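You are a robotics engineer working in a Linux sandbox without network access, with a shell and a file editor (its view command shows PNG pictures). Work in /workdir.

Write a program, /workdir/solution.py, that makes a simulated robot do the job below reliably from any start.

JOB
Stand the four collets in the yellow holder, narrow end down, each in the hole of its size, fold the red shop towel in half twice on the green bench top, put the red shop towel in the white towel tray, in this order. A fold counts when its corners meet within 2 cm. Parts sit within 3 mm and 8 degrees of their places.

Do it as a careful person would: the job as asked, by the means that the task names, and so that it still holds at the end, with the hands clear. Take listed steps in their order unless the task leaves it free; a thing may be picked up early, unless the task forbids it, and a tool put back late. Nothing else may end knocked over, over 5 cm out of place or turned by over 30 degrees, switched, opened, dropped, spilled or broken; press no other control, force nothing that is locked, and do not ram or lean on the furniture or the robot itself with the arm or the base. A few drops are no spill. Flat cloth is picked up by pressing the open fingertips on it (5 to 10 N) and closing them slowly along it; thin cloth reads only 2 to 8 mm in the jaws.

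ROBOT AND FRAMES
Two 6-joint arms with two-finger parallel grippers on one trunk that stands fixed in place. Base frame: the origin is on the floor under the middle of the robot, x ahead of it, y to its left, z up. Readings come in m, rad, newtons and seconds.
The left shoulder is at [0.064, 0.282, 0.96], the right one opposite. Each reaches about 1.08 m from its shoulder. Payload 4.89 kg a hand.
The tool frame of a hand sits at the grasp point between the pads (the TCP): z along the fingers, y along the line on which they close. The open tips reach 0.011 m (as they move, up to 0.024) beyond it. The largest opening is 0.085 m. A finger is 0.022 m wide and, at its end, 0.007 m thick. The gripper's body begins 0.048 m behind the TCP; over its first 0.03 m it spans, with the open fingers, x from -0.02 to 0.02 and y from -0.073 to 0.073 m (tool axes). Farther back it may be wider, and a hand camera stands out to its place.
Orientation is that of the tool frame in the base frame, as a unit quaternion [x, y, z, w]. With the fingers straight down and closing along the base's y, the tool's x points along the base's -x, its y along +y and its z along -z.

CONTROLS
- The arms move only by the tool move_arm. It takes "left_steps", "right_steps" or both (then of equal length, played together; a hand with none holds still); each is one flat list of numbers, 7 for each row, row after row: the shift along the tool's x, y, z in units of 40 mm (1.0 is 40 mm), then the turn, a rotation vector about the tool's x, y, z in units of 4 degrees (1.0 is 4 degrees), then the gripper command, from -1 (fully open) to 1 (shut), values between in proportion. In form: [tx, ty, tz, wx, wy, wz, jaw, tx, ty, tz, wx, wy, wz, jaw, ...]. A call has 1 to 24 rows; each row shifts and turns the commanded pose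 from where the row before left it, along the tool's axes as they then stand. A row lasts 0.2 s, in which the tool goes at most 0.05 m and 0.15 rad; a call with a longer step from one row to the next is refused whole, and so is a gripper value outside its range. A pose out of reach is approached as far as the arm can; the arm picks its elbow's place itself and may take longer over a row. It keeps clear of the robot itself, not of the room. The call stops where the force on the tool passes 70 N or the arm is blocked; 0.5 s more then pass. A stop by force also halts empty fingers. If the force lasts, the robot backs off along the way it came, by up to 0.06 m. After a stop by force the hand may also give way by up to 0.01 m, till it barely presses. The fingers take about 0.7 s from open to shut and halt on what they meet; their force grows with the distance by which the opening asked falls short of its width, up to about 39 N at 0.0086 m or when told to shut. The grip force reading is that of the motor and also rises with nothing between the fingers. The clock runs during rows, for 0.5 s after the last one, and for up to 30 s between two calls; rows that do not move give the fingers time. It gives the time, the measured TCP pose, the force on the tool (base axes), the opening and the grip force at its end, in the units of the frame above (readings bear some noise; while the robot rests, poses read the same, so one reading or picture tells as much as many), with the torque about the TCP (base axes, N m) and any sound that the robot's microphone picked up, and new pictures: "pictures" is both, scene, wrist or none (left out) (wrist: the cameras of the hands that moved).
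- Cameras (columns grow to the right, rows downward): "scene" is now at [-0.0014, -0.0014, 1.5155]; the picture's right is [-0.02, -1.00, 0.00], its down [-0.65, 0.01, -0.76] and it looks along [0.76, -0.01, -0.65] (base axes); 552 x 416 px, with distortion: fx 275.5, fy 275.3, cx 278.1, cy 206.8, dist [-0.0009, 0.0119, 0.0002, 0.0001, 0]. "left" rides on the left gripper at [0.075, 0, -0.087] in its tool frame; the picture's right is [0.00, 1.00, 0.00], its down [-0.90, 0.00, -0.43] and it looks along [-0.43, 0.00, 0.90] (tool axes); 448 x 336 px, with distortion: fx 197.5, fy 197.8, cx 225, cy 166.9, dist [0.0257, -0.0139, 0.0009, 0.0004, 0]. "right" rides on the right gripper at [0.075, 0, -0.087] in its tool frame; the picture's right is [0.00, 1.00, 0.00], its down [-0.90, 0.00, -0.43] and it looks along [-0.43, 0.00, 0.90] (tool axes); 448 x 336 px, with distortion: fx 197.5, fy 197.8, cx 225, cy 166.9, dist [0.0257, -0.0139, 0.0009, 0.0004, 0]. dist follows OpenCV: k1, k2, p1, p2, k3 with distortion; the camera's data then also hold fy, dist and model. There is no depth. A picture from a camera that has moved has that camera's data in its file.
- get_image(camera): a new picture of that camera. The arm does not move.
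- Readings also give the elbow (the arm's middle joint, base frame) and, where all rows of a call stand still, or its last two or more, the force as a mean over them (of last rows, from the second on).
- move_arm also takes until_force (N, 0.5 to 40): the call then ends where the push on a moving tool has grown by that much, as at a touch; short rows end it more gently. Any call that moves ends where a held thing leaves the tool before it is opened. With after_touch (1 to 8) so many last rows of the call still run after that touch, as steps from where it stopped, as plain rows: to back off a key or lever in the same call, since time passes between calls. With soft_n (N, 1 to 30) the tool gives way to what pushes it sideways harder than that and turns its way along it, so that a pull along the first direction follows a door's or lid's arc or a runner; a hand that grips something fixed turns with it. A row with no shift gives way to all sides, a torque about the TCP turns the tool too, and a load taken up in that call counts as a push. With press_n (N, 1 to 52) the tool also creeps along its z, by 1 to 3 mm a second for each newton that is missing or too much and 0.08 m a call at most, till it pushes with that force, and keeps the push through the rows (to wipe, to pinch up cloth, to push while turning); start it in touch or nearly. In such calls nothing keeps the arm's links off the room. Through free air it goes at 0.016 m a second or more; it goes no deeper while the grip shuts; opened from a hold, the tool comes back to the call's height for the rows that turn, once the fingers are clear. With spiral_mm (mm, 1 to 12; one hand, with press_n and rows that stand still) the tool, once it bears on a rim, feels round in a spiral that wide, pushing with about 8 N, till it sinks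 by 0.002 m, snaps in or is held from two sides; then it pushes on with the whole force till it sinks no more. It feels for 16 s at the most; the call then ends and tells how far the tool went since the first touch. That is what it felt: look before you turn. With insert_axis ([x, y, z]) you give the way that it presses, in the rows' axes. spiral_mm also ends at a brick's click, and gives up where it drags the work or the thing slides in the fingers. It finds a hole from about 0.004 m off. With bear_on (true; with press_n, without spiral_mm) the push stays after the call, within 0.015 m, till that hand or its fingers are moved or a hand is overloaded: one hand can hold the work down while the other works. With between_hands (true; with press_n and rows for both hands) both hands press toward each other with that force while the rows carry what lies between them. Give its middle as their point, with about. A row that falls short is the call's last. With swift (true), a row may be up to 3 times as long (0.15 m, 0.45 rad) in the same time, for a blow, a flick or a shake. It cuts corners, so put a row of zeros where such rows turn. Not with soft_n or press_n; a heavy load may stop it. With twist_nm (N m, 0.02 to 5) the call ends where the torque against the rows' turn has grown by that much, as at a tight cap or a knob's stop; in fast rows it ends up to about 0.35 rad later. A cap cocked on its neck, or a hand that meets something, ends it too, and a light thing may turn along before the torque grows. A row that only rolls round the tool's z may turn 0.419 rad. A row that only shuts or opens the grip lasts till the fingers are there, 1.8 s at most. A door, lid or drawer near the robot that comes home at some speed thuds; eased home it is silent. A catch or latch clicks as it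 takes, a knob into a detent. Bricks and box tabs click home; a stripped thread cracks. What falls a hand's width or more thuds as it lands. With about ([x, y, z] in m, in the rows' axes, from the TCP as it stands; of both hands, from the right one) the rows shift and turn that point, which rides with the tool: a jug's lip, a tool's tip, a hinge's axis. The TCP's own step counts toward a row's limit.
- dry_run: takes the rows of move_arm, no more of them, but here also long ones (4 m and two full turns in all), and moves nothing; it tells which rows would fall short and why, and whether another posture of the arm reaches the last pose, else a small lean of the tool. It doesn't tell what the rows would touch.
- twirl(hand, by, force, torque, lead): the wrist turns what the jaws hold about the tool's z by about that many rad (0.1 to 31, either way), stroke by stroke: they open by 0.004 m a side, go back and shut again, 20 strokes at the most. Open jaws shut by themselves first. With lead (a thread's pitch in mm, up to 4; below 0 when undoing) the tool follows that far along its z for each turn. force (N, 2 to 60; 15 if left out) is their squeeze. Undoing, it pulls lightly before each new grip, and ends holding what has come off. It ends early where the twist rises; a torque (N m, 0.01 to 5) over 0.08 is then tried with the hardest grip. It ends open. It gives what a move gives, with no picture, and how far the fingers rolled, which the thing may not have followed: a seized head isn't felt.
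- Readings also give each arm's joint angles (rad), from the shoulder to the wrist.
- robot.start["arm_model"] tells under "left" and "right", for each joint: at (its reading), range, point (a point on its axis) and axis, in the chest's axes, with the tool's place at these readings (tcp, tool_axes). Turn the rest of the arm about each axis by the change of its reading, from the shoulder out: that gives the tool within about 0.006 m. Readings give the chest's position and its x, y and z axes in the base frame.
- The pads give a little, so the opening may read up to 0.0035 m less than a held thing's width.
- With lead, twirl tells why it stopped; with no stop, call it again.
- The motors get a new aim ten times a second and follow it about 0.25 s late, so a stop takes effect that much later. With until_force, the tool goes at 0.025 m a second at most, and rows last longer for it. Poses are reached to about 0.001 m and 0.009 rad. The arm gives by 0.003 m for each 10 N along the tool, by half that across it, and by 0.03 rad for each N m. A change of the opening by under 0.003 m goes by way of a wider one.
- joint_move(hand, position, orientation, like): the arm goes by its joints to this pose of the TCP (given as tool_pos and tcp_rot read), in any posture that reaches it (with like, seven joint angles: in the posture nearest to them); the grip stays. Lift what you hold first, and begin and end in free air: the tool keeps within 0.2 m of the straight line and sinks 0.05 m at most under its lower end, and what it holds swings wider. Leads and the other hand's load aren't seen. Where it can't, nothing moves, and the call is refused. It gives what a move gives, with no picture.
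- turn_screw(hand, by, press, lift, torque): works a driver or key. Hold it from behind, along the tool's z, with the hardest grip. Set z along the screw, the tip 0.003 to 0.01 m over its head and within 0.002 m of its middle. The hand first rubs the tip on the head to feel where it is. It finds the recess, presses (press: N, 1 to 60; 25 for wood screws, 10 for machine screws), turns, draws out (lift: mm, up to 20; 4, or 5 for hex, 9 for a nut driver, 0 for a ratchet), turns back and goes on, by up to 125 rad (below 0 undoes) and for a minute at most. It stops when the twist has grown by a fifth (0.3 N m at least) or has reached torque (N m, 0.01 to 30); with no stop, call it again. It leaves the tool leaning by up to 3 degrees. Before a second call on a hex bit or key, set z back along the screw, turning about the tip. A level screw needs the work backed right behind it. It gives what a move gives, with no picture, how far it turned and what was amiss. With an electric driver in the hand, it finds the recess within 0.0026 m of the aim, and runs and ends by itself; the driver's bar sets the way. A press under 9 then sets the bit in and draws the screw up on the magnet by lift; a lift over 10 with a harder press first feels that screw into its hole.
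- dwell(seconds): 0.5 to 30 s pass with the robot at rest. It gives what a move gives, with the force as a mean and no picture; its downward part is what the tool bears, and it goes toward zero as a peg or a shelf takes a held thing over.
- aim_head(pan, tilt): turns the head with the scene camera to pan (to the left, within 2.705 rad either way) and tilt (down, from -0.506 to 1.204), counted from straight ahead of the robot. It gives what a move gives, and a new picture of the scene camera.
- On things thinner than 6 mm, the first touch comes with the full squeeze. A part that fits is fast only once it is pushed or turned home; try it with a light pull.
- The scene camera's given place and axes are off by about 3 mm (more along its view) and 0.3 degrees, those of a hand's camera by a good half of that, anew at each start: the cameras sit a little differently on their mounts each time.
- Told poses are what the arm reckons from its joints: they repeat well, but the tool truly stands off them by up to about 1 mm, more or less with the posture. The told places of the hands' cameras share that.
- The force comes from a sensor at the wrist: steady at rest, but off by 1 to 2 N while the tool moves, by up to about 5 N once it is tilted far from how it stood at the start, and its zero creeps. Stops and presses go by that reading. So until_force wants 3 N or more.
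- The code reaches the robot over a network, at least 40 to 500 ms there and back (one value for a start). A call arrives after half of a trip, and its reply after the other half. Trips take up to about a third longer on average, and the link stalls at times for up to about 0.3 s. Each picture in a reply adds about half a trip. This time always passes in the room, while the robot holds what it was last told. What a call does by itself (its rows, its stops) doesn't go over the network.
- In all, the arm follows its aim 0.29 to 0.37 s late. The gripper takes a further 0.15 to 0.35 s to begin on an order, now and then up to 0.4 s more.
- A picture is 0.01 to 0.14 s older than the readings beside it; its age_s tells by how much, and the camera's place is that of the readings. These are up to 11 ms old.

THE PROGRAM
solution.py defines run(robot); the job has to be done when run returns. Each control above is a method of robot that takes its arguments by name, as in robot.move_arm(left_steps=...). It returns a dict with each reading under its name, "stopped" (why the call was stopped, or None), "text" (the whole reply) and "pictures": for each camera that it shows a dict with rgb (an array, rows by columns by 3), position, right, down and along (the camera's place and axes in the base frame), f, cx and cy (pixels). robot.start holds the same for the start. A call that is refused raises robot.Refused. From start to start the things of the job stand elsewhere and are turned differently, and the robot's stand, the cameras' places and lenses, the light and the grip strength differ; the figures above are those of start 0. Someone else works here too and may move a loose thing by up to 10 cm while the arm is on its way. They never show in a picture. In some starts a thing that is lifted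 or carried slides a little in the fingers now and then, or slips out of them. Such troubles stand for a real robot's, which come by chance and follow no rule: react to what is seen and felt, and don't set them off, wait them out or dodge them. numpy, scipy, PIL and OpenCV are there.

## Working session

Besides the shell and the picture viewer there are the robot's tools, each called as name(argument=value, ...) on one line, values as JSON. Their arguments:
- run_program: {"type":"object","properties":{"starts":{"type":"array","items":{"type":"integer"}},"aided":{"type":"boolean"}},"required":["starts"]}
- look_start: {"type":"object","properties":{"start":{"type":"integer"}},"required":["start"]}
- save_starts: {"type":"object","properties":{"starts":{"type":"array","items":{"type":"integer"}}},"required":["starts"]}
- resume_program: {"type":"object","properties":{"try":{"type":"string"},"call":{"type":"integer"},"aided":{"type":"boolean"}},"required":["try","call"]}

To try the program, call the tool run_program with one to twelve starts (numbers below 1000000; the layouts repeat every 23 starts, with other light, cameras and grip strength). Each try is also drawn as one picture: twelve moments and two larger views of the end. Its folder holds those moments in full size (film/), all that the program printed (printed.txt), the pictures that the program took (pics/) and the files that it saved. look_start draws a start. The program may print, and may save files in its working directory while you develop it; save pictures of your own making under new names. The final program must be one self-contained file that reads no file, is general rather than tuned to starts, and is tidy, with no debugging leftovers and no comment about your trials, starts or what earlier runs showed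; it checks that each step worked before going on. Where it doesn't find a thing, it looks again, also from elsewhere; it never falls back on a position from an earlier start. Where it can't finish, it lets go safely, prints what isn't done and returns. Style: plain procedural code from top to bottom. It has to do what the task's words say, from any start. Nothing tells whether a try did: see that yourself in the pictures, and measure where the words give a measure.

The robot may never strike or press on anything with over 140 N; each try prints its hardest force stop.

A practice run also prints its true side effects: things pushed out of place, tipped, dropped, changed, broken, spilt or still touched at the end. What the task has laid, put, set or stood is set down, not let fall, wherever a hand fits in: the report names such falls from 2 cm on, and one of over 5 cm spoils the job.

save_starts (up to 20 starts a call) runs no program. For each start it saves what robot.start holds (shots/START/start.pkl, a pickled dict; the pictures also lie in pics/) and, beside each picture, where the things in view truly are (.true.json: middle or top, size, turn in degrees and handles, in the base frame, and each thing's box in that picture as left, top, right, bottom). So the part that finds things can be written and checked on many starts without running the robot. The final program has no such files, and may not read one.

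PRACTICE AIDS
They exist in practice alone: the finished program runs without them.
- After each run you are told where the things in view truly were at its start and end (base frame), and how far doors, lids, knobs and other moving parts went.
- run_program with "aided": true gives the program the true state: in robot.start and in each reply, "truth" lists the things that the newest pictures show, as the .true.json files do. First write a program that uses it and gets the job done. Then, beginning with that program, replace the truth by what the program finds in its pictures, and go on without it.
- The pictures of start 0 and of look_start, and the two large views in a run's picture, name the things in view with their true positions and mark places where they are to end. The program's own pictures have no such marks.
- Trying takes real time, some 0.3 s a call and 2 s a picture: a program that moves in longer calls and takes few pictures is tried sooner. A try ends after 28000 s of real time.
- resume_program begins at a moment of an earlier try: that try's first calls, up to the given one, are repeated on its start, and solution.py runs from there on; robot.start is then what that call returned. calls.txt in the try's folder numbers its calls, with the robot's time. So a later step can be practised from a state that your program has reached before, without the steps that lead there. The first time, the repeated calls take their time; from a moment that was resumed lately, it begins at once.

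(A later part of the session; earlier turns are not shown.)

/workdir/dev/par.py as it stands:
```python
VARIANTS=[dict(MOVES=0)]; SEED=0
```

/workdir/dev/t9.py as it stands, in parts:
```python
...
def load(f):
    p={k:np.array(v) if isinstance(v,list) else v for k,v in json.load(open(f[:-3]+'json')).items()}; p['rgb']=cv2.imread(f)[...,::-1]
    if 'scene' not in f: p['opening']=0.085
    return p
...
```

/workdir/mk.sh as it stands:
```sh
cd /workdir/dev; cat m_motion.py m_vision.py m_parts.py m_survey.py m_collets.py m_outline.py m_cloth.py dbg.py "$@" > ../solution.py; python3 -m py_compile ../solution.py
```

```bash
cd /workdir && cat dev/m_run.py; cat dev/retry.py; cat dev/end.py; cat dev/col.py
```

```text
# ---------------------------------------------------------------- the job

def let_go():
    """Sets whatever is still held down on the bench, opens the jaws and takes the arms aside."""
    holders = [hand for hand in HANDS if state["jaws"][hand] == 0 and opening(hand) > 0.0006]
    if holders:
        lift_hands(holders, 0.06)
        middle = np.mean([where(hand)[1] for hand in holders])
        depth, height = (0.18, 0.45) if opening(holders[0]) < 0.015 else (0.06, 0.08)
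        down = {hand: pose((state["front"] + depth, state["lane"] + where(hand)[1] - middle), state["bench"] + 0.004,
                           yaw=where(hand)[5]) for hand in holders}
        travel([{hand: within_reach(hand, shifted(q, height * UP)) for hand, q in down.items()},
                {hand: within_reach(hand, shifted(q, 0.06 * UP)) for hand, q in down.items()}], step=0.03)
        travel([{hand: within_reach(hand, q) for hand, q in down.items()}], step=0.004, until_force=4)
        set_jaws(holders, 0.06, rest=2)
    lift_hands(HANDS, 0.08)
    set_jaws(HANDS, OPEN)
    park(HANDS)


def run(robot):
    state.clear()
    state.update({"robot": robot, "reading": robot.start, "jaws": dict.fromkeys(HANDS, OPEN), "camera error": {},
                  "bench": BENCH_HEIGHT, "collets": {}, "met": set(), "folds": 0, "dragged": False,
                  "layered": False, "open side": 1, "tried": [], "laid": []})
    begin(robot)  # DEBUG
    to_do = ["stand the collets in the holder", "fold the towel twice and put it in the tray"]
    try:
        survey()
        note("lane", state["lane"], state["front"], state["bench"])
        stand_collets()
        first = to_do.pop(0)
        fold_and_stow_towel()
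        to_do = [first]
        park(HANDS)
        seat_collets(unseated_collets())
        print("Done: the collets stand in the holder and the folded towel lies in the tray.")
        note("DONE")
    except (Stuck, robot.Refused, ValueError, IndexError) as trouble:
        print(f"Not done: {'; '.join(to_do)} ({trouble}).")
        note("STUCK", trouble)
    let_go()
import glob,json,sys,numpy as np,cv2
rows=[];H=[]
for d in sorted(glob.glob(f'/workdir/runs/{sys.argv[1]}_*')):
    fs=[f for f in sorted(glob.glob(d+'/pics/*.png')) if '/000_' not in f]
    calls=[l.split() for l in open(d+'/calls.txt') if 'get_image' in l or 'aim_head' in l]
    z=[json.load(open(f[:-3]+'json'))['position'][2]-0.74 for f in fs]
    im=cv2.imread(fs[-1])[105:185,100:350].copy(); cv2.putText(im,d.split('start')[1],(2,12),0,0.45,(255,0,255),1); H.append(im)
    for i in range(9,len(fs)-1):
        if 'left' not in fs[i]: break
        if z[i]<0.215 and z[i+1]>0.26:
            print(d[-3:],'calls',calls[i][:2],calls[i+1][:2])
            r=np.hstack([cv2.resize(cv2.imread(f),(300,225),interpolation=cv2.INTER_AREA) for f in fs[i-1:i+4]])
            cv2.putText(r,d.split('start')[1],(2,14),0,0.5,(255,0,255),1); rows.append(r)
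H+=[H[0]*0]*(-len(H)%6)
cv2.imwrite('/workdir/v/a.png',np.vstack([np.hstack(H[i:i+6]) for i in range(0,len(H),6)]+rows[:4]))
import cv2,glob,numpy as np,sys
T=[]
for d in sorted(glob.glob(f'/workdir/runs/{sys.argv[1]}_*')):
    fs=sorted(glob.glob(d+'/pics/*.png'))
    a=cv2.imread(fs[-1])[50:140,100:350]; b=cv2.imread(fs[-2])[0:200,100:350]
    im=np.vstack([a,b]); cv2.putText(im,d.split('start')[1],(2,14),0,0.5,(255,0,255),1); T.append(im)
T+=[T[0]*0]*(-len(T)%6)
cv2.imwrite('/workdir/v/b.png',np.vstack([np.hstack(T[i:i+6]) for i in range(0,len(T),6)]))
import glob,json,sys,numpy as np
for d in sorted(glob.glob(f'/workdir/runs/{sys.argv[1]}_*')):
    fs=sorted(glob.glob(d+'/pics/*.png'))[12:]
    out=[]
    for f in fs:
        if 'left' not in f: break
        out.append('%.0f'%(100*(json.load(open(f[:-3]+'json'))['position'][2]-0.74)))
    print(d[-3:],' '.join(out))
```

View /workdir/v/b.png

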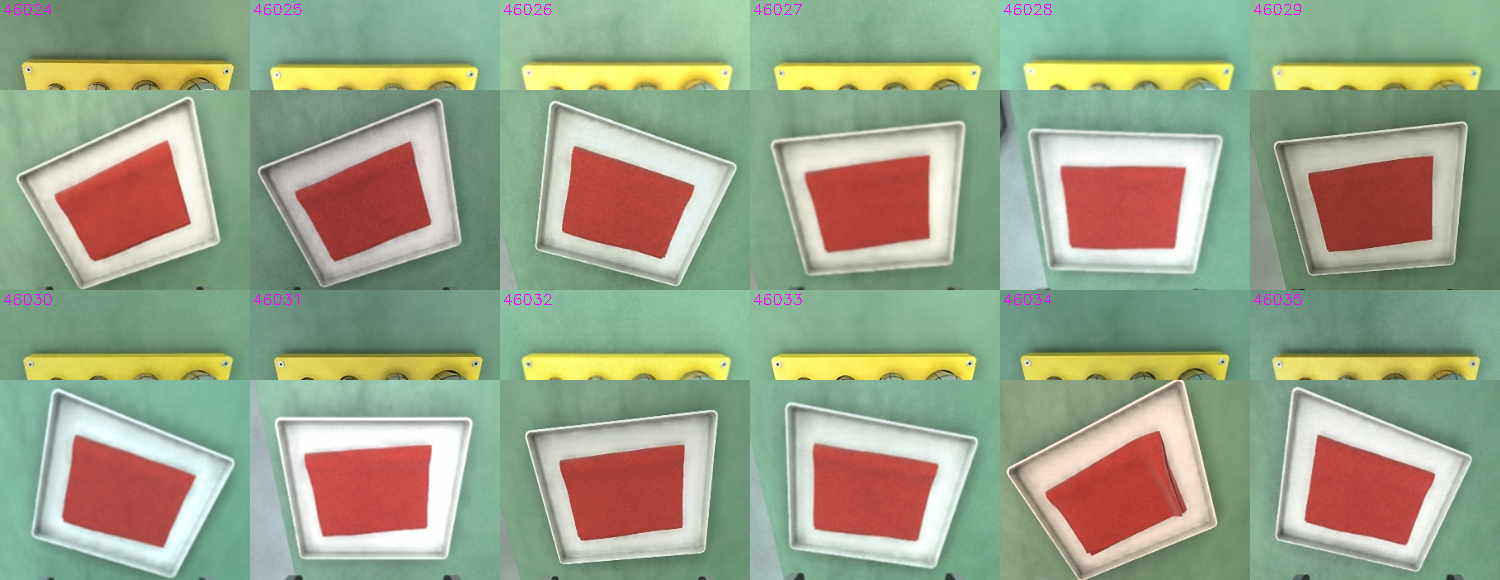

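View /workdir/v/a.png

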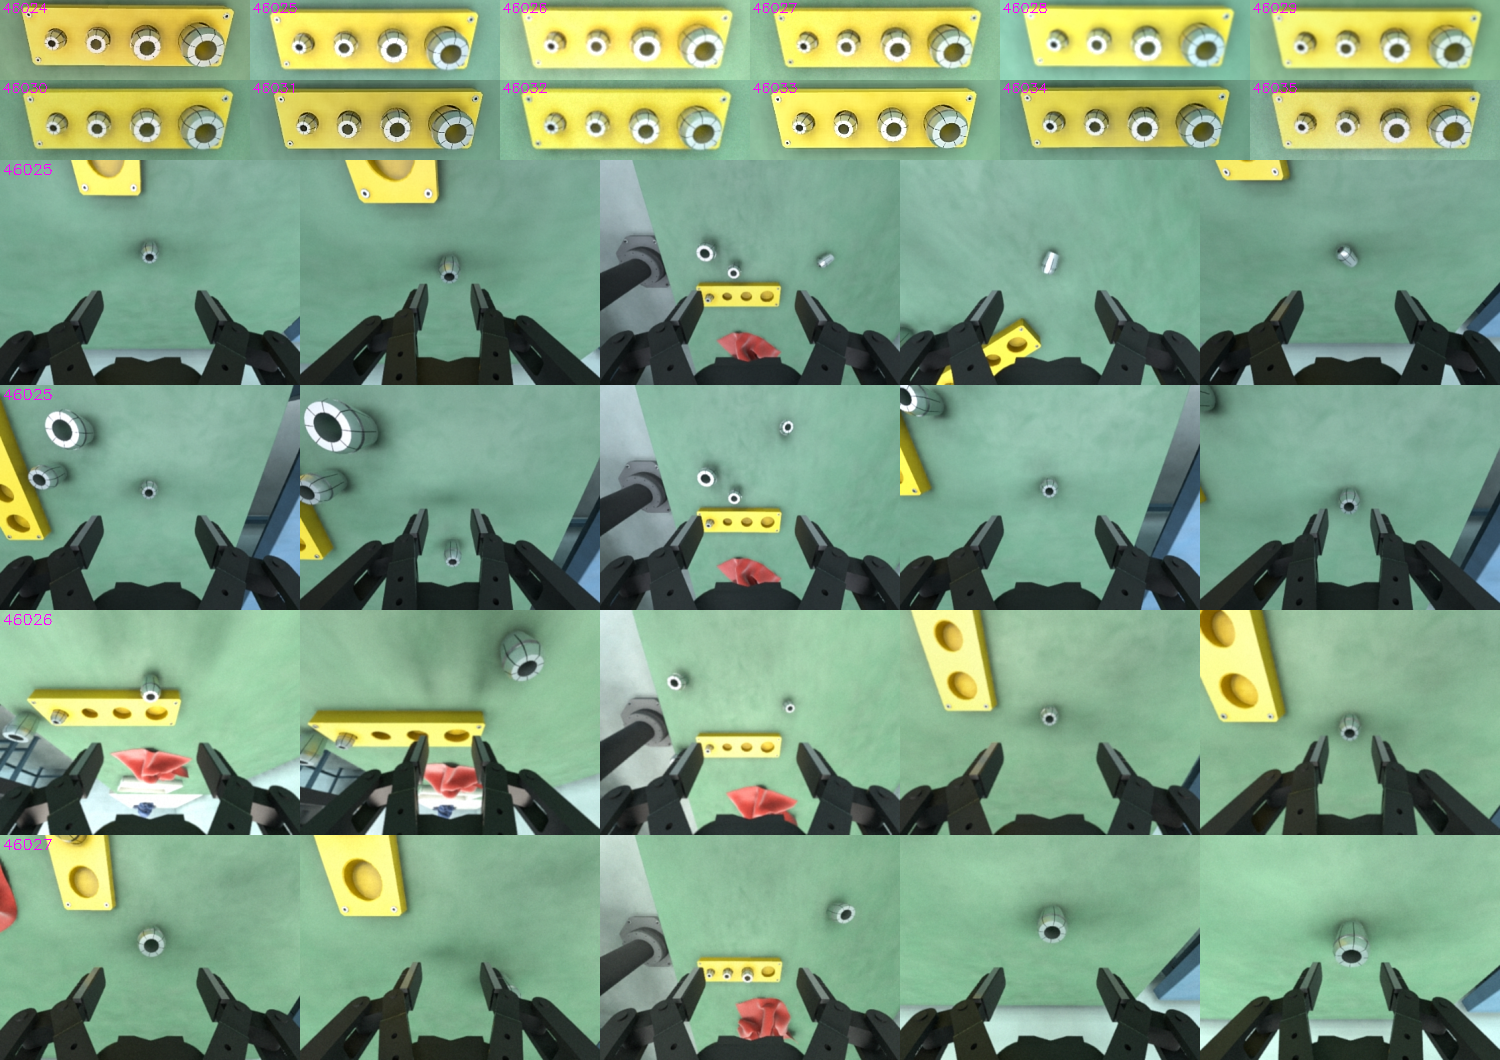

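View /workdir/runs/082_start46034/film.png

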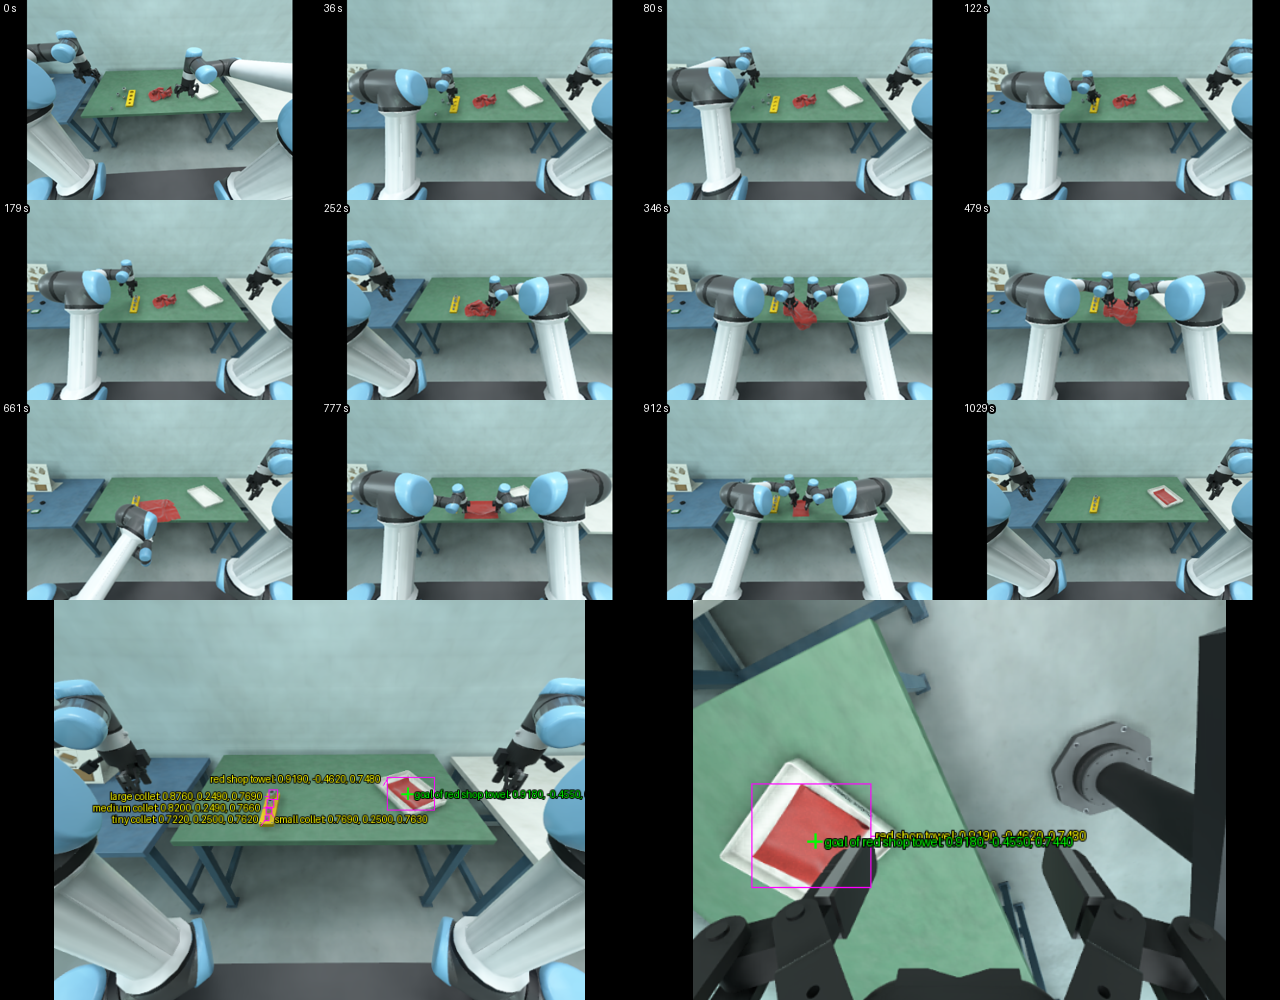

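```bash
cd /workdir && cat > dev/tv.py <<'E'
import glob,json,sys,numpy as np,cv2
d=glob.glob(f'/workdir/runs/*_start{sys.argv[1]}')[-1]
fs=[f for f in sorted(glob.glob(d+'/pics/*.png')) if '/000_' not in f]
calls=[l.split() for l in open(d+'/calls.txt') if 'get_image' in l or 'aim_head' in l]
T=[]
for i,f in enumerate(fs):
    j=json.load(open(f[:-3]+'json')); z=j['position'][2]-0.74
    if i>14 and 'right' in f and z>0.33:
        im=cv2.resize(cv2.imread(f)[0:260,50:400],(200,149),interpolation=cv2.INTER_AREA)
        cv2.putText(im,calls[i][0]+' '+calls[i][1]+' #'+f.split('/')[-1][:3],(2,12),0,0.4,(255,0,255),1); T.append(im)
T+=[T[0]*0]*(-len(T)%8)
cv2.imwrite(f'/workdir/v/{sys.argv[2]}.png',np.vstack([np.hstack(T[i:i+8]) for i in range(0,len(T),8)]))
print(len(T))
E
python3 dev/tv.py 46034 a; python3 dev/tv.py 46024 b; python3 dev/tv.py 46029 c; python3 dev/tv.py 46013 d; head -5 runs/082_start46034/calls.txt
```

```text
32
40
32
24
1 2.7 s move_arm
2 4.0 s aim_head
3 7.8 s move_arm
4 8.0 s get_image
5 10.2 s move_arm
```

View /workdir/v/a.png

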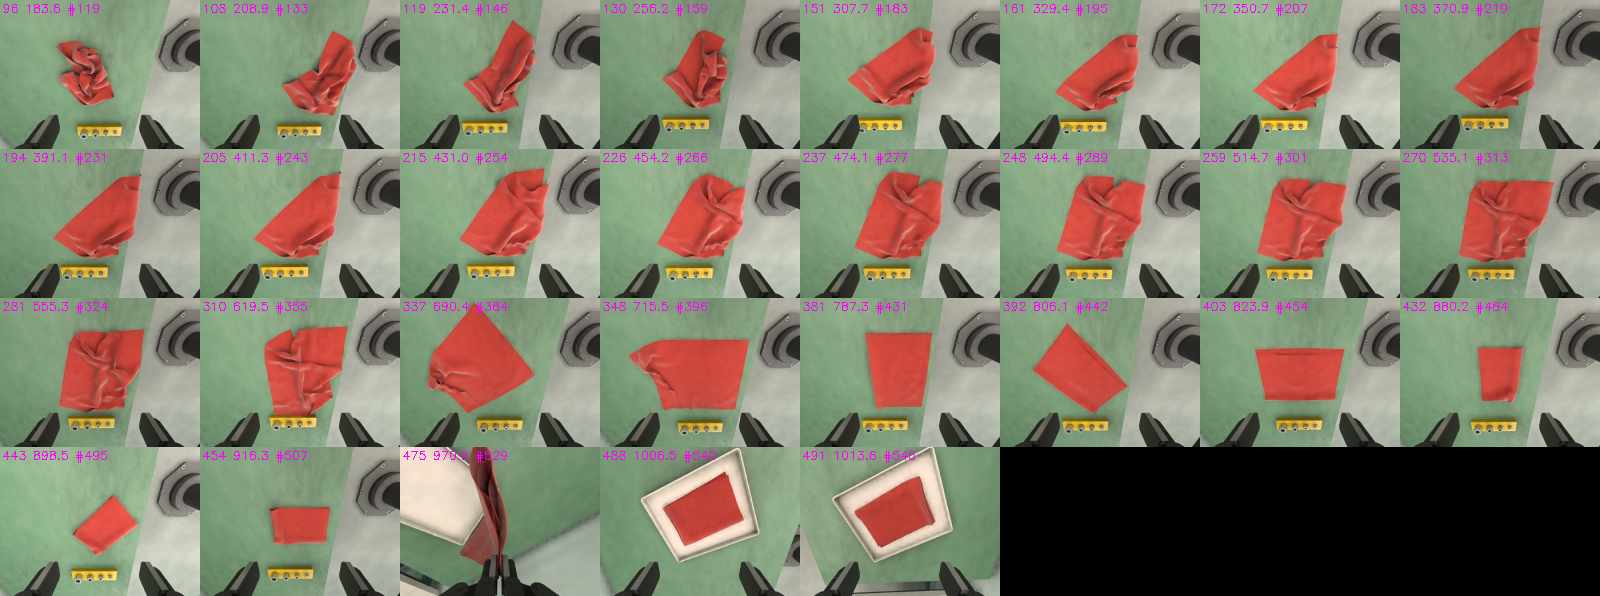

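View /workdir/v/b.png

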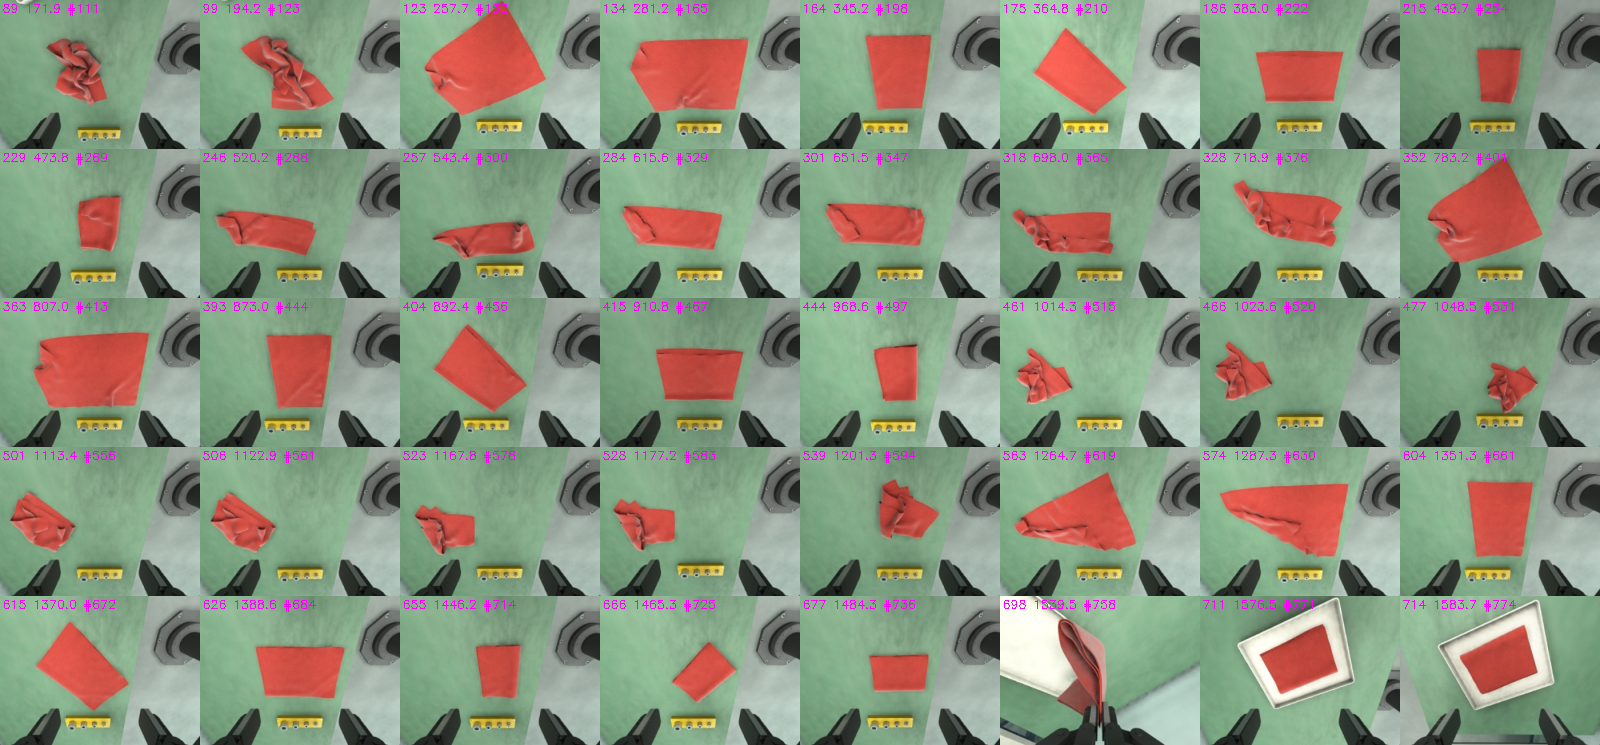

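View /workdir/v/c.png

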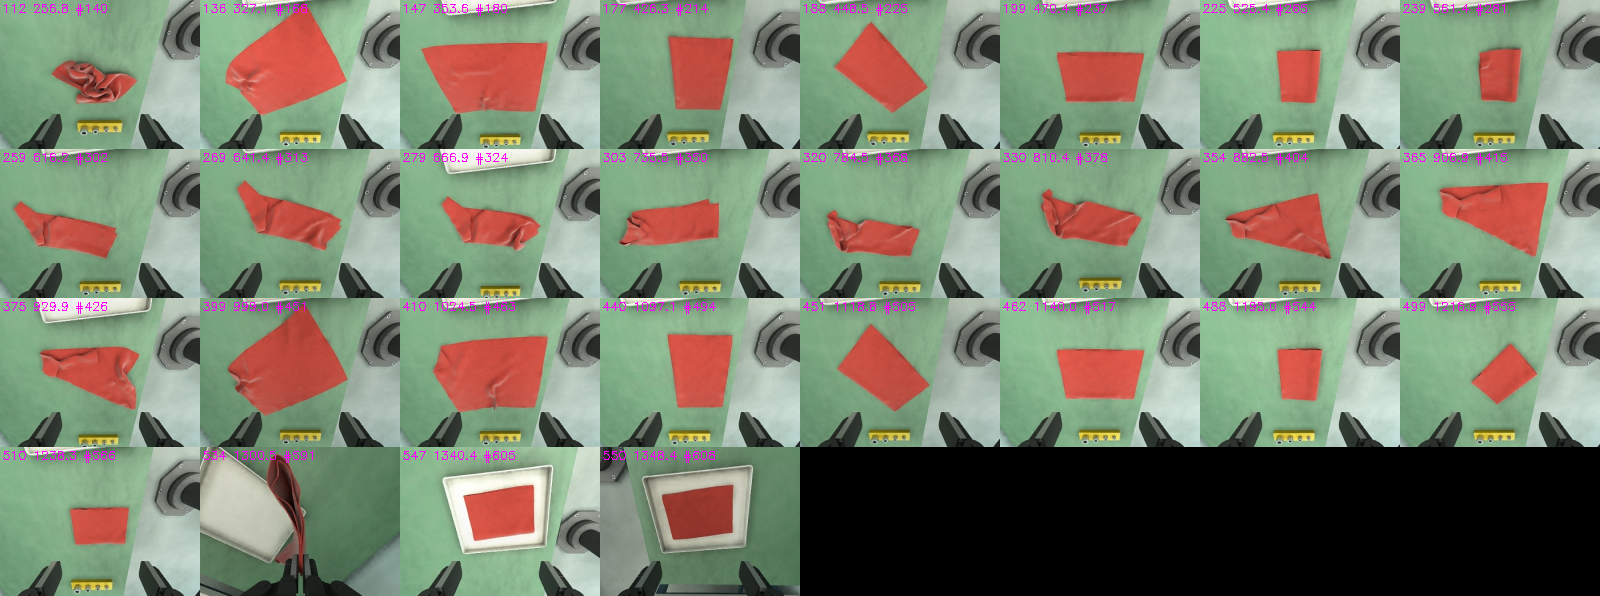

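View /workdir/v/d.png

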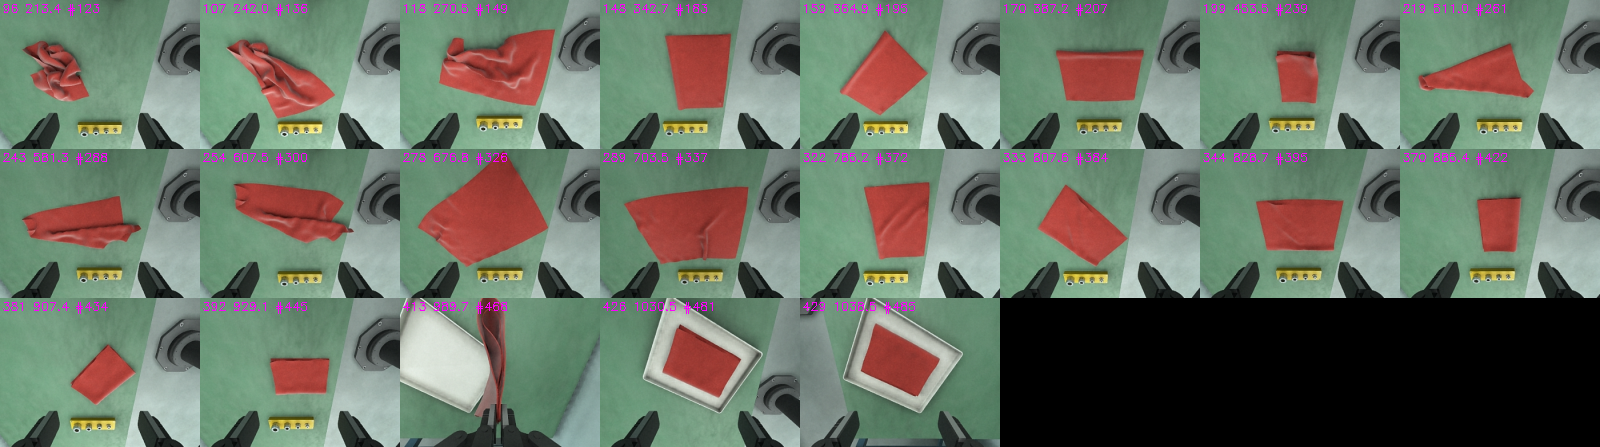

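```bash
cd /workdir && ls -t dev | head -20; cat full.sh; cat dev/dbg.py | head -120; grep -n -E "^(MOVES|OVERSIZE|SIZES|SHORT|LONG|CELL)" solution.py
```

```text
tv.py
final_081.py
m_collets.py
e29.py
cs.py
e28.py
m_parts.py
t29.py
par.py
t27.py
m_survey.py
m_motion.py
t28.py
fd.py
m_cloth.py
final_075.py
t26.py
t25.py
free.pkl
t20.py
echo "VARIANTS=$1" > /workdir/dev/par.py; sh /workdir/mk.sh par.py m_run.py e21.py


import time, json, re, pickle
np.set_printoptions(precision=3, suppress=True, linewidth=200)
def force(hand): return np.array(state["reading"][hand + "_wrist_force"])
def dwell(seconds): state["reading"] = state["robot"].dwell(seconds=seconds)
def log(*a):
    with open("log.txt","a") as f: print("%.0f"%state["reading"]["time"],*a,file=f)
def note(*a): log(re.sub(r'np.float\d\d|array|[(),]','',re.sub(r'(\.\d{4})\d+',r'\1',' '.join(map(str,a)))))
class Counting:
    def __init__(s,r): s.r=r; s.n=0; s.start=r.start; s.Refused=r.Refused
    def __getattr__(s,k):
        def f(**a):
            s.n+=1; out=getattr(s.r,k)(**a)
            for cam,p in out.get("pictures",{}).items():
                g=globals().get("GAIN",{}).get(cam)
                if g:
                    im=p["rgb"]*g
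                    if g<1: im=im+np.random.randn(*im.shape[:2],1)*3.2+np.random.randn(*im.shape)*2.4
                    p["rgb"]=np.clip(im,0,255).astype(np.uint8)
            state.setdefault("T",{}).update({x["name"]:x for x in out.get("truth",[])})
            return out
        return f
def begin(robot, saved=None):
    state.update(bench=0.74, tried=[], folds=0, dragged=False, met=set(), collets={}); state["camera error"]={}
    if saved: state.update(pickle.load(open(saved,"rb")))
    state.update(robot=Counting(robot), reading=robot.start)
    if "left_tool_pos" not in robot.start: dwell(0.5)
    state["jaws"] = {h: (opening(h) if opening(h) > 0.012 else 0) for h in HANDS}
def keep(tag):
    pickle.dump({k:v for k,v in state.items() if k not in ("robot","reading")},open(f"state_{tag}.pkl","wb"))
def true_corners():
    t=state.get("T",{}).get("red shop towel")
    return np.array(t["own_corners"]) if t else np.zeros((4,3))
def mism(C):
    D=np.linalg.norm(C[:,None]-C,axis=2)*1000
    return "d "+" ".join("%.0f"%D[i,j] for i,j in((0,3),(1,2),(0,1),(2,3),(0,2),(1,3)))
def mm(C): return " ".join("%.0f,%.0f,%.0f"%tuple(1000*(c-[0,0,0.74])) for c in C)
CROPS=[]
def snap(tag,*cams,size=1):
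    for cam in cams:
        im=np.asarray(picture(cam)["rgb"])[:,:,::-1]
        if size==0: continue
        im=cv2.resize(im[130:250,145:305] if size==1 else im,(240,180),interpolation=cv2.INTER_CUBIC if size==1 else cv2.INTER_AREA)
        cv2.putText(im,"%.0f %s"%(state["reading"]["time"],tag),(2,12),0,0.45,(255,0,255),1); CROPS.append(im)
        c=CROPS+[CROPS[0]*0]*(-len(CROPS)%8)
        cv2.imwrite("crops.png",np.vstack([np.hstack(c[i:i+8]) for i in range(0,len(c),8)]))
    C=true_corners(); log("   T",tag,mm(C),mism(C))
VIEWS=[0]
def show_view(view,pics):
    C=true_corners(); VIEWS[0]+=1; tag="%02d"%VIEWS[0]
    ims=[chart(p,0.742) for p in pics]
    left=(chart_points(0)[...,1]>state["towel"][1])&ims[0][1]|~ims[1][1]
    im=np.ascontiguousarray(np.where(left[...,None],ims[0][0],ims[1][0]).astype(np.uint8))
    P=lambda xy:tuple(np.round(to_cells(xy)).astype(int).tolist())
    for k in view["corners"]:
        if k["doubt"]<8: cv2.putText(im,"%.1f"%k["doubt"],P(k["tip"]-0.015*k["inward"]+[0,0.015]),0,0.4,(0,0,0),1)
    for k,c in enumerate(C): cv2.circle(im,P(c),2,(0,0,255),-1)
    a=to_cells([1.14,(state["lane"] if abs(state["lane"]-state["towel"][1])<0.15 else state["towel"][1])+0.27]).astype(int)
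    cv2.imwrite(f"ov_{tag}.png",im[a[1]:a[1]+380,a[0]:a[0]+360,::-1]); keep(tag)
    log("VIEW",tag,"call",state["robot"].n,"area %.2f"%(view["mask"].sum()*CELL**2/SHORT/LONG),(2000*view["box"]["half"]).round(),mm(C),mism(C))
_play=play
def play(tracks, widths, **o):
    r=_play(tracks, widths, **o)
    off={h:np.linalg.norm((where(h)-t[-1])[:3]) for h,t in tracks.items()}
    if (r and "until_force" not in o) or (not r and max(off.values())>0.006 and "press_n" not in o): note("  !!",r and r[:75],[round(v,3) for v in off.values()],[where(h) for h in tracks],"gap %.3f"%gap_between({h:where(h) for h in HANDS}))
    return r
def shot(tag):
    snap(tag,"right",size=2)
    pic=picture("left"); q=where("right"); u,v=project(pic,(np.r_[state["tray"]["middle"],0.74]+q[:3])/2).astype(int)
    u=np.clip(u,100,448-100); v=np.clip(v,75,336-75)
    im=cv2.resize(np.asarray(pic["rgb"])[v-75:v+75,u-100:u+100,::-1][::-1,::-1],(240,180),interpolation=cv2.INTER_CUBIC); CROPS.append(im)
    c=CROPS+[CROPS[0]*0]*(-len(CROPS)%8)
    cv2.imwrite("crops.png",np.vstack([np.hstack(c[i:i+8]) for i in range(0,len(c),8)]))
18:CELL = 0.0015
38:SHORT, LONG = 0.293, 0.402
39:SIZES = [(LONG, SHORT), (SHORT, LONG / 2), (LONG / 2, SHORT / 2)]
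40:OVERSIZE = {1: (0.016, 0.0128), 2: (0.022, 0.014)}
45:MOVES = 50
```

```bash
cd /workdir && cat dev/m_vision.py; cat dev/m_outline.py
```

```text
# ---------------------------------------------------------------- pictures

def project(pic, points):
    rel = np.asarray(points, float) - pic["position"]
    depth = np.maximum(rel @ pic["along"], 1e-3)
    x, y = rel @ pic["right"] / depth, rel @ pic["down"] / depth
    k1, k2, p1, p2, k3 = pic["dist"]
    r2 = np.minimum(x * x + y * y, 2.6)
    gain = 1 + r2 * (k1 + r2 * (k2 + r2 * k3))
    u = x * gain + 2 * p1 * x * y + p2 * (r2 + 2 * x * x)
    v = y * gain + p1 * (r2 + 2 * y * y) + 2 * p2 * x * y
    pixels = np.stack([pic["cx"] + pic["f"] * u, pic["cy"] + pic["fy"] * v], -1)
    return np.where((x * x + y * y < 9)[..., None], pixels, -1000.0)


def rays(pic, pixels):
    lens = np.array([[pic["f"], 0, pic["cx"]], [0, pic["fy"], pic["cy"]], [0, 0, 1]])
    flat = cv2.undistortPoints(np.asarray(pixels, float).reshape(-1, 1, 2), lens, np.asarray(pic["dist"], float))
    return flat[:, 0] @ np.array([pic["right"], pic["down"]]) + pic["along"]


def on_plane(pic, pixels, z):
    ways = rays(pic, pixels)
    return (pic["position"] + ways * ((z - pic["position"][2]) / np.minimum(ways[:, 2:], -1e-3)))[:, :2]


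def sample(pic, points, image=None):
    """What the picture (or an image of its size) shows at a 2-d array of points in the room."""
    image = pic["rgb"] if image is None else image
    return cv2.remap(np.asarray(image, np.float32), project(pic, points).astype(np.float32), None, cv2.INTER_LINEAR)


def past_fingers(pic):
    """The pixels that the fingers leave free in the picture of a hand's camera; all pixels in the head's."""
    free = np.ones(pic["rgb"].shape[:2], np.uint8)
    if "opening" in pic:
        outline = FINGER_SHUT + (FINGER_OPEN - FINGER_SHUT) * pic["opening"] / OPEN
        for side in (1, -1):
            cv2.fillPoly(free, [(outline * [side, 1] * pic["f"] + [pic["cx"], pic["cy"]]).astype(np.int32)], 0)
    return free


def chart_points(z):
    rows, cols = np.mgrid[:CHART_SHAPE[0], :CHART_SHAPE[1]]
    return np.dstack([CHART_CORNER[0] - rows * CELL, CHART_CORNER[1] - cols * CELL, np.full(rows.shape, z)])


def cells_near(xy, radius):
    return np.linalg.norm(chart_points(0)[..., :2] - xy, axis=2) < radius


def to_cells(xy):
    return ((CHART_CORNER - np.asarray(xy)[..., :2]) / CELL)[..., ::-1]


def from_cells(cells):
    return CHART_CORNER - np.asarray(cells, float)[..., ::-1] * CELL


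def chart(pic, z):
    """The picture as seen from straight above on the level z, and where it shows that level."""
    pixels = project(pic, chart_points(z)).astype(np.float32)
    both = cv2.remap(np.dstack([pic["rgb"], past_fingers(pic)]).astype(np.float32), pixels, None, cv2.INTER_LINEAR)
    return both[..., :3], both[..., 3] > 0.99


def shares(rgb):
    rgb = np.asarray(rgb, np.float32)
    return np.moveaxis(rgb / (rgb.sum(-1, keepdims=True) + 20), -1, 0)


def is_red(rgb):
    r, g, b = shares(rgb)
    return (r - g > 0.065) & (g - b < 0.04 + 0.3 * (r - g))


def is_yellow(rgb):
    r, g, b = shares(rgb)
    return (b < 0.72 * g) & (r > 0.88 * g) & (r < 1.4 * g) & (g > 0.3)


def is_green(rgb):
    r, g, b = shares(rgb)
    return (g - r > 0.025) & (g - b > 0.01) & (2 * g - r - b > 0.09)


def bare_cells(pic, z):
    """Where a hand's camera sees the bench through the level z; the fingers mirror its green, but darkly."""
    colours, seen = chart(pic, z)
    green = is_green(pic["rgb"])
    plain = np.percentile(pic["rgb"][green][:, 1], 80) if green.any() else 255
    return is_green(colours) & seen & (colours[..., 1] > 0.6 * plain)


def disc(radius):
    size = 2 * int(round(radius / CELL)) + 1
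    return cv2.getStructuringElement(cv2.MORPH_ELLIPSE, (size, size))


def largest_patch(mask):
    labels, count = ndimage.label(mask)
    if count == 0:
        return np.zeros(mask.shape, bool)
    return ndimage.binary_fill_holes(labels == 1 + np.argmax(np.bincount(labels.ravel())[1:]))


def cells_of(mask):
    return from_cells(np.argwhere(mask)[:, ::-1])


# ---------------------------------------------------------------- the towel's outline

def outline_of(mask):
    """The patch's rim, anticlockwise from above, as points one millimetre apart."""
    fine = cv2.resize(cv2.GaussianBlur(mask.astype(np.float32), (0, 0), 0.7), None, fx=3, fy=3) > 0.42
    rim = max(cv2.findContours(fine.astype(np.uint8), cv2.RETR_EXTERNAL, cv2.CHAIN_APPROX_NONE)[0], key=len)
    rim = ndimage.gaussian_filter1d(from_cells((rim[:, 0] - 1) / 3), 2, axis=0, mode="wrap")
    if cv2.contourArea(rim.astype(np.float32), oriented=True) < 0:
        rim = rim[::-1]
    run = np.r_[0, np.cumsum(np.linalg.norm(np.diff(rim, axis=0), axis=1))]
    marks = np.arange(0, run[-1], 0.001)
    return np.stack([np.interp(marks, run, rim[:, k]) for k in (0, 1)], -1)


def line_through(points):
    """Middle, direction (first to last) and scatter of the best line through the points."""
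    middle = points.mean(0)
    _, spread, ways = np.linalg.svd(points - middle, full_matrices=False)
    return middle, ways[0] * np.sign(ways[0] @ (points[-1] - points[0])), spread[1] / np.sqrt(len(points))


def corner_at(rim, index, arm=45):
    (a, u, rough_a), (b, v, rough_b) = (line_through(rim.take(index + way * np.arange(6, arm), 0, mode="wrap"))
                                        for way in (1, -1))
    inward = unit(u + v)
    near = rim.take(index + np.arange(-12, 13), 0, mode="wrap")
    meet = a + u * (across(v) @ (b - a)) / (across(v) @ u + 1e-9)
    blunt = np.min((near - meet) @ inward)
    return {"index": index, "tip": meet + inward * (blunt - 0.002), "inward": inward, "blunt": abs(blunt),
            "angle": np.arccos(np.clip(u @ v, -1, 1)), "rough": rough_a + rough_b}


def corners_of(rim, arm=45):
    """The sharp outward bends of the rim, each with a doubt that is low for a flat square corner."""
    ahead, behind = np.roll(rim, -25, 0) - rim, np.roll(rim, 25, 0) - rim
    angle = np.arctan2(ahead[:, 0] * behind[:, 1] - ahead[:, 1] * behind[:, 0], (ahead * behind).sum(1)) % (2 * np.pi)
    peaks = np.flatnonzero((angle == ndimage.minimum_filter1d(angle, 51, mode="wrap")) & (angle < 2.5))
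    found = [corner_at(rim, index, arm) for index in peaks]
    for corner in found:
        corner["doubt"] = (abs(corner["angle"] - np.pi / 2) / 0.2 + corner["rough"] / 0.001
                           + max(corner["blunt"] - 0.002, 0) / 0.003)
    return [corner for corner in found if np.linalg.norm(corner["tip"] - rim[corner["index"]]) < 0.02]
```

```bash
cd /workdir && grep -n -A16 "^def picture" solution.py; grep -n -B2 -A30 "camera error\"\]\[" solution.py | sed -n 1,90p
```

```text
258:def picture(camera):
259-    """A new picture, with the camera's place put right by the error found for it."""
260-    pic = dict(brightened(state["robot"].get_image(camera=camera)["pictures"][camera]), opening=opening(camera))
261-    pic["position"] = np.array(pic["position"]) - state["camera error"].get(camera, np.zeros(3)) @ camera_axes(pic)
262-    return pic
263-
264-
265-def park(hands):
266-    travel([{hand: pose((0.55, 0.55 * SIDE[hand]), 1.05, yaw=-SIDE[hand] * 1.2) for hand in hands}])
267-
268-
269-# ---------------------------------------------------------------- pictures
270-
271-def project(pic, points):
272-    rel = np.asarray(points, float) - pic["position"]
273-    depth = np.maximum(rel @ pic["along"], 1e-3)
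274-    x, y = rel @ pic["right"] / depth, rel @ pic["down"] / depth
705-    line = (holes[-1] - holes[0])[:2]
706-    holder.update(middle=holes[0, :2] + line / 2, axis=unit(line) * np.sign(line @ holder["axis"]), half=HOLDER_HALF)
707:    state["holes"], state["camera error"]["left"] = dict(zip(COLLETS, holes)), error
708-
709-
710-def match_right_camera():
711-    """Takes the right camera's error from where it sees the holes."""
712-    park(["left"])
713-    view = view_holes("right", 0.1, 0, -2.2)
714-    if view:
715-        off, moves = (view[0] - list(state["holes"].values())).ravel(), np.vstack(view[1])
716-        error = np.linalg.pinv(moves) @ off
717-        if abs(moves @ error - off).max() < 0.0015:
718:            state["camera error"]["right"] = error
719-
720-
721-def tray_from_above(pic, tray):
722-    """The tray's box by its far and its long sides, or None; its near side may show against the floor."""
723-    colours, seen = chart(pic, state["bench"] + TRAY_HEIGHT)
724-    seen &= chart_points(0)[..., 0] > state["front"] + 0.025
725-    off = outside_box(tray, chart_points(0))
726-    zones = seen & (off < -0.04), seen & (off > 0.02) & (off < 0.04)
727-    if not all(zone.any() for zone in zones):
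728-        return None
729-    tint = np.log((colours[..., 0] + 10) / (colours[..., 1] + 10))
730-    inner, outer = (np.median(tint[zone]) for zone in zones)
731-    white = seen & (off < 0.025) & (abs(tint - inner) < 0.6 * (inner - outer))
732-    points = cells_of(solid_patch(cv2.morphologyEx(white.astype(np.uint8), cv2.MORPH_CLOSE, disc(0.006))))
733-    box = box_around(points, TRAY_HEIGHT) if len(points) else None
734-    if box is None or (abs(box["half"] - TRAY_HALF) > [0.015, 0.005]).any():
735-        return None
736-    return {**box, "middle": box["middle"] + box["axis"] * (box["half"] - TRAY_HALF)[0], "half": TRAY_HALF}
737-
738-
739-def measure_tray():
740-    """Takes the tray's place from two opposite views above it, and the lane that is free between tray and holder."""
741-    tray, views = state["tray"], []
742-    for turn in (-np.pi / 2, np.pi / 2):
743-        go("right", eye_pose("right", tray["middle"], 0.24, bearing(tray["axis"]) + turn), width=OPEN, rest=1)
744-        views.append(tray_from_above(picture("right"), tray))
745-    if all(view is not None for view in views):
746-        tray.update({key: (views[0][key] + views[1][key]) / 2 for key in tray})
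747-    low = box_points(tray, 0.02)[0][:, 1].max()
748-    high = box_points(state["holder"], 0.02)[0][:, 1].min()
```

```bash
cd /workdir && sed -n 660,708p solution.py; sed -n 749,815p solution.py; cat runs/082_start46024/pics/$(ls runs/082_start46024/pics | grep json | sed -n 8p); ls runs/082_start46024/pics | grep png | head -16 | tr '\n' ' '
```

```text
    """Touches the bench beside the holder for its height and looks at its front edge from close by."""
    y = state["holder"]["middle"][1] - 0.15
    go("left", eye_pose("left", (state["front"], y), 0.12, -np.pi / 2), width=OPEN, rest=1)
    pic = picture("left")
    colours, seen = chart(pic, state["bench"])
    colours = cv2.GaussianBlur(colours, (0, 0), 1)
    bare = (is_green(colours) | (colours.min(2) > 215)) & seen & (chart_points(0)[..., 0] > state["front"])
    room = cv2.distanceTransform(bare.astype(np.uint8), cv2.DIST_L2, 3)
    room[chart_points(0)[..., 0] > state["front"] + 0.15] = 0
    spot = pose(cells_of(room == room.max())[0], state["bench"], yaw=-np.pi / 2)
    go("left", shifted(spot, 0.1 * UP), shifted(spot, 0.04 * UP), width=0.02, rest=1)
    if not go("left", shifted(spot, -0.04 * UP), step=0.0025, until_force=4):
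        raise Stuck("cannot feel the bench")
    state["bench"] = where("left")[2] + tip_shortfall(0.02)
    go("left", shifted(where("left"), 0.1 * UP))
    xs = state["front"] + np.arange(-0.06, 0.06, 0.0005)
    strip = sample(pic, np.array([[[x, y + dy, state["bench"]] for x in xs] for dy in np.arange(0, 0.1, 0.002)]))
    r, g, b = np.median(shares(strip), 1)
    state["front"] = xs[np.argmax(ndimage.gaussian_filter1d(2 * g - r - b, 4, order=1))]


def view_holes(hand, height, shift, yaw):
    """Where a hand's camera sees the holes, and how those places hang on an error in its own; None if it sees none."""
    holder = state["holder"]
    go(hand, eye_pose(hand, holder["middle"] + shift * holder["axis"], HOLDER_HEIGHT + height, yaw), width=OPEN, rest=1)
    pic = picture(hand)
    holes, own = holes_in(pic, box_points(holder, 0.0015, 0.01)[0]), camera_axes(pic).T
    if holes is None:
        return None
    return holes[:, :3], [own - np.outer(sight / sight[2], own[2]) for sight in holes[:, :3] - pic["position"]]


def measure_holes():
    """Looks at the holes from four places; what brings those views together is the left camera's error."""
    holder = state["holder"]
    for height in (0.065, 0.08, 0.1):
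        views = [view_holes("left", height, 0.035 * end, bearing(holder["axis"]) + side * np.pi / 2)
                 for side, end in ((1, -1), (1, 1), (-1, 1), (-1, -1))]
        if all(views) and np.ptp([view[0] for view in views], axis=0).max() < 0.015:
            break
    else:
        raise Stuck("cannot see the holder's four holes")
    seen, moves = map(np.array, zip(*views))
    error = np.linalg.pinv((moves - moves.mean(0)).reshape(-1, 3)) @ (seen - seen.mean(0)).ravel()
    holes = (seen - moves @ error).mean(0)
    line = (holes[-1] - holes[0])[:2]
    holder.update(middle=holes[0, :2] + line / 2, axis=unit(line) * np.sign(line @ holder["axis"]), half=HOLDER_HALF)
    state["holes"], state["camera error"]["left"] = dict(zip(COLLETS, holes)), error

    spare = max((high - low) / 2 - 0.215, 0)
    state["lane"] = (low + high) / 2 + np.clip(-(low + high) / 2, -spare, spare)
    note_obstacles()


def follow_tray():
    """With the right hand above it, puts the tray's box where both cameras show bench all round and none inside."""
    tray = state["tray"]
    way = unit(tray["middle"] - [0.75, state["lane"] + 0.1])
    go("left", within_reach("left", pose(tray["middle"] - 0.33 * way, state["bench"] + 0.25, 0.6 * way, bearing(way))),
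       width=OPEN, rest=1)
    green = np.any([bare_cells(picture(hand), state["bench"] + TRAY_HEIGHT) for hand in HANDS], 0).astype(np.float32)
    far = ~cells_near(tray["middle"], 0.13)
    around = tray["middle"] - np.moveaxis(np.mgrid[-140:141, -140:141], 0, -1) * CELL
    fits = []
    for turn in np.radians(np.arange(-30, 31, 3)):
        axis = heading(bearing(tray["axis"]) + turn)
        off = outside_box({**tray, "axis": axis}, around)
        score = cv2.filter2D(green, -1, ((off > 0) & (off < 0.015)) - 3.0 * (off < 0))
        score[far] = -np.inf
        fits.append((score.max(), cells_of(score == score.max())[0], axis))
    _, middle, axis = max(fits, key=lambda fit: fit[0])
    if np.linalg.norm(middle - tray["middle"]) > 0.012 or axis @ tray["axis"] < 0.99:
        tray.update(middle=middle, axis=axis)
        note_obstacles()


def survey():
    look_round("front", "top", "bare", "holder", "tray", "towel")
    measure_bench()
    measure_holes()
    match_right_camera()
    measure_tray()
    park(["right"])


# ---------------------------------------------------------------- step 1: the collets
# A collet's place is its middle and its axis, which points to the wide end. A hold on it is the
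# slant of the fingers against that axis, the point on the axis that they cross, and how far past it they reach.

def upright(kind, top):
    return top - COLLETS[kind]["length"] / 2 * UP, UP


def seat_top(kind):
    return np.r_[state["holes"][kind][:2], state["bench"] + HOLE_FLOOR + COLLETS[kind]["length"]]


def is_seated(pic, kind):
    top = bore_near(pic, kind, seat_top(kind), 0.005)
    return top is not None and np.linalg.norm(top - seat_top(kind)) < 0.003


def standing_top(pics, kind, spot):
    """The top of such a collet standing near the spot, at the height on which the pictures agree, or None."""
    fits = []
    for rise in np.arange(0, HOLDER_HEIGHT + 0.003, 0.002):
        tops = np.r_[spot[:2], state["bench"] + rise + COLLETS[kind]["length"]] + lattice(0.03, 0.001)
        scores = np.min([face_scores(pic, kind, tops)[0] for pic in pics], 0)
        fits.append((scores.max(), tops[np.argmax(scores)]))
    bores = [bore_near(pic, kind, max(fits, key=lambda fit: fit[0])[1], 0.001) for pic in pics]
    return None if any(bore is None for bore in bores) else np.mean(bores, 0)


def inspect_spot(kinds, spot):
    """Looks at the spot from three sides and notes which of the collets is there and how it lies."""
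    pics = []
{"position": [0.8221, 0.3249, 0.9365], "right": [1.0, 0.0019, 0.0011], "down": [0.0012, -0.9005, 0.4349], "along": [0.0019, -0.4349, -0.9005], "f": 197.5, "cx": 225.0, "cy": 166.9, "fy": 197.8, "dist": [0.0257, -0.0139, 0.0009, 0.0004, 0], "model": "radial", "age_s": 0.017}000_left.png 000_right.png 000_scene.png 002_scene.png 004_left.png 014_left.png 016_left.png 020_left.png 023_left.png 028_right.png 031_right.png 035_right.png 039_left.png 041_left.png 044_left.png 046_left.png 
```

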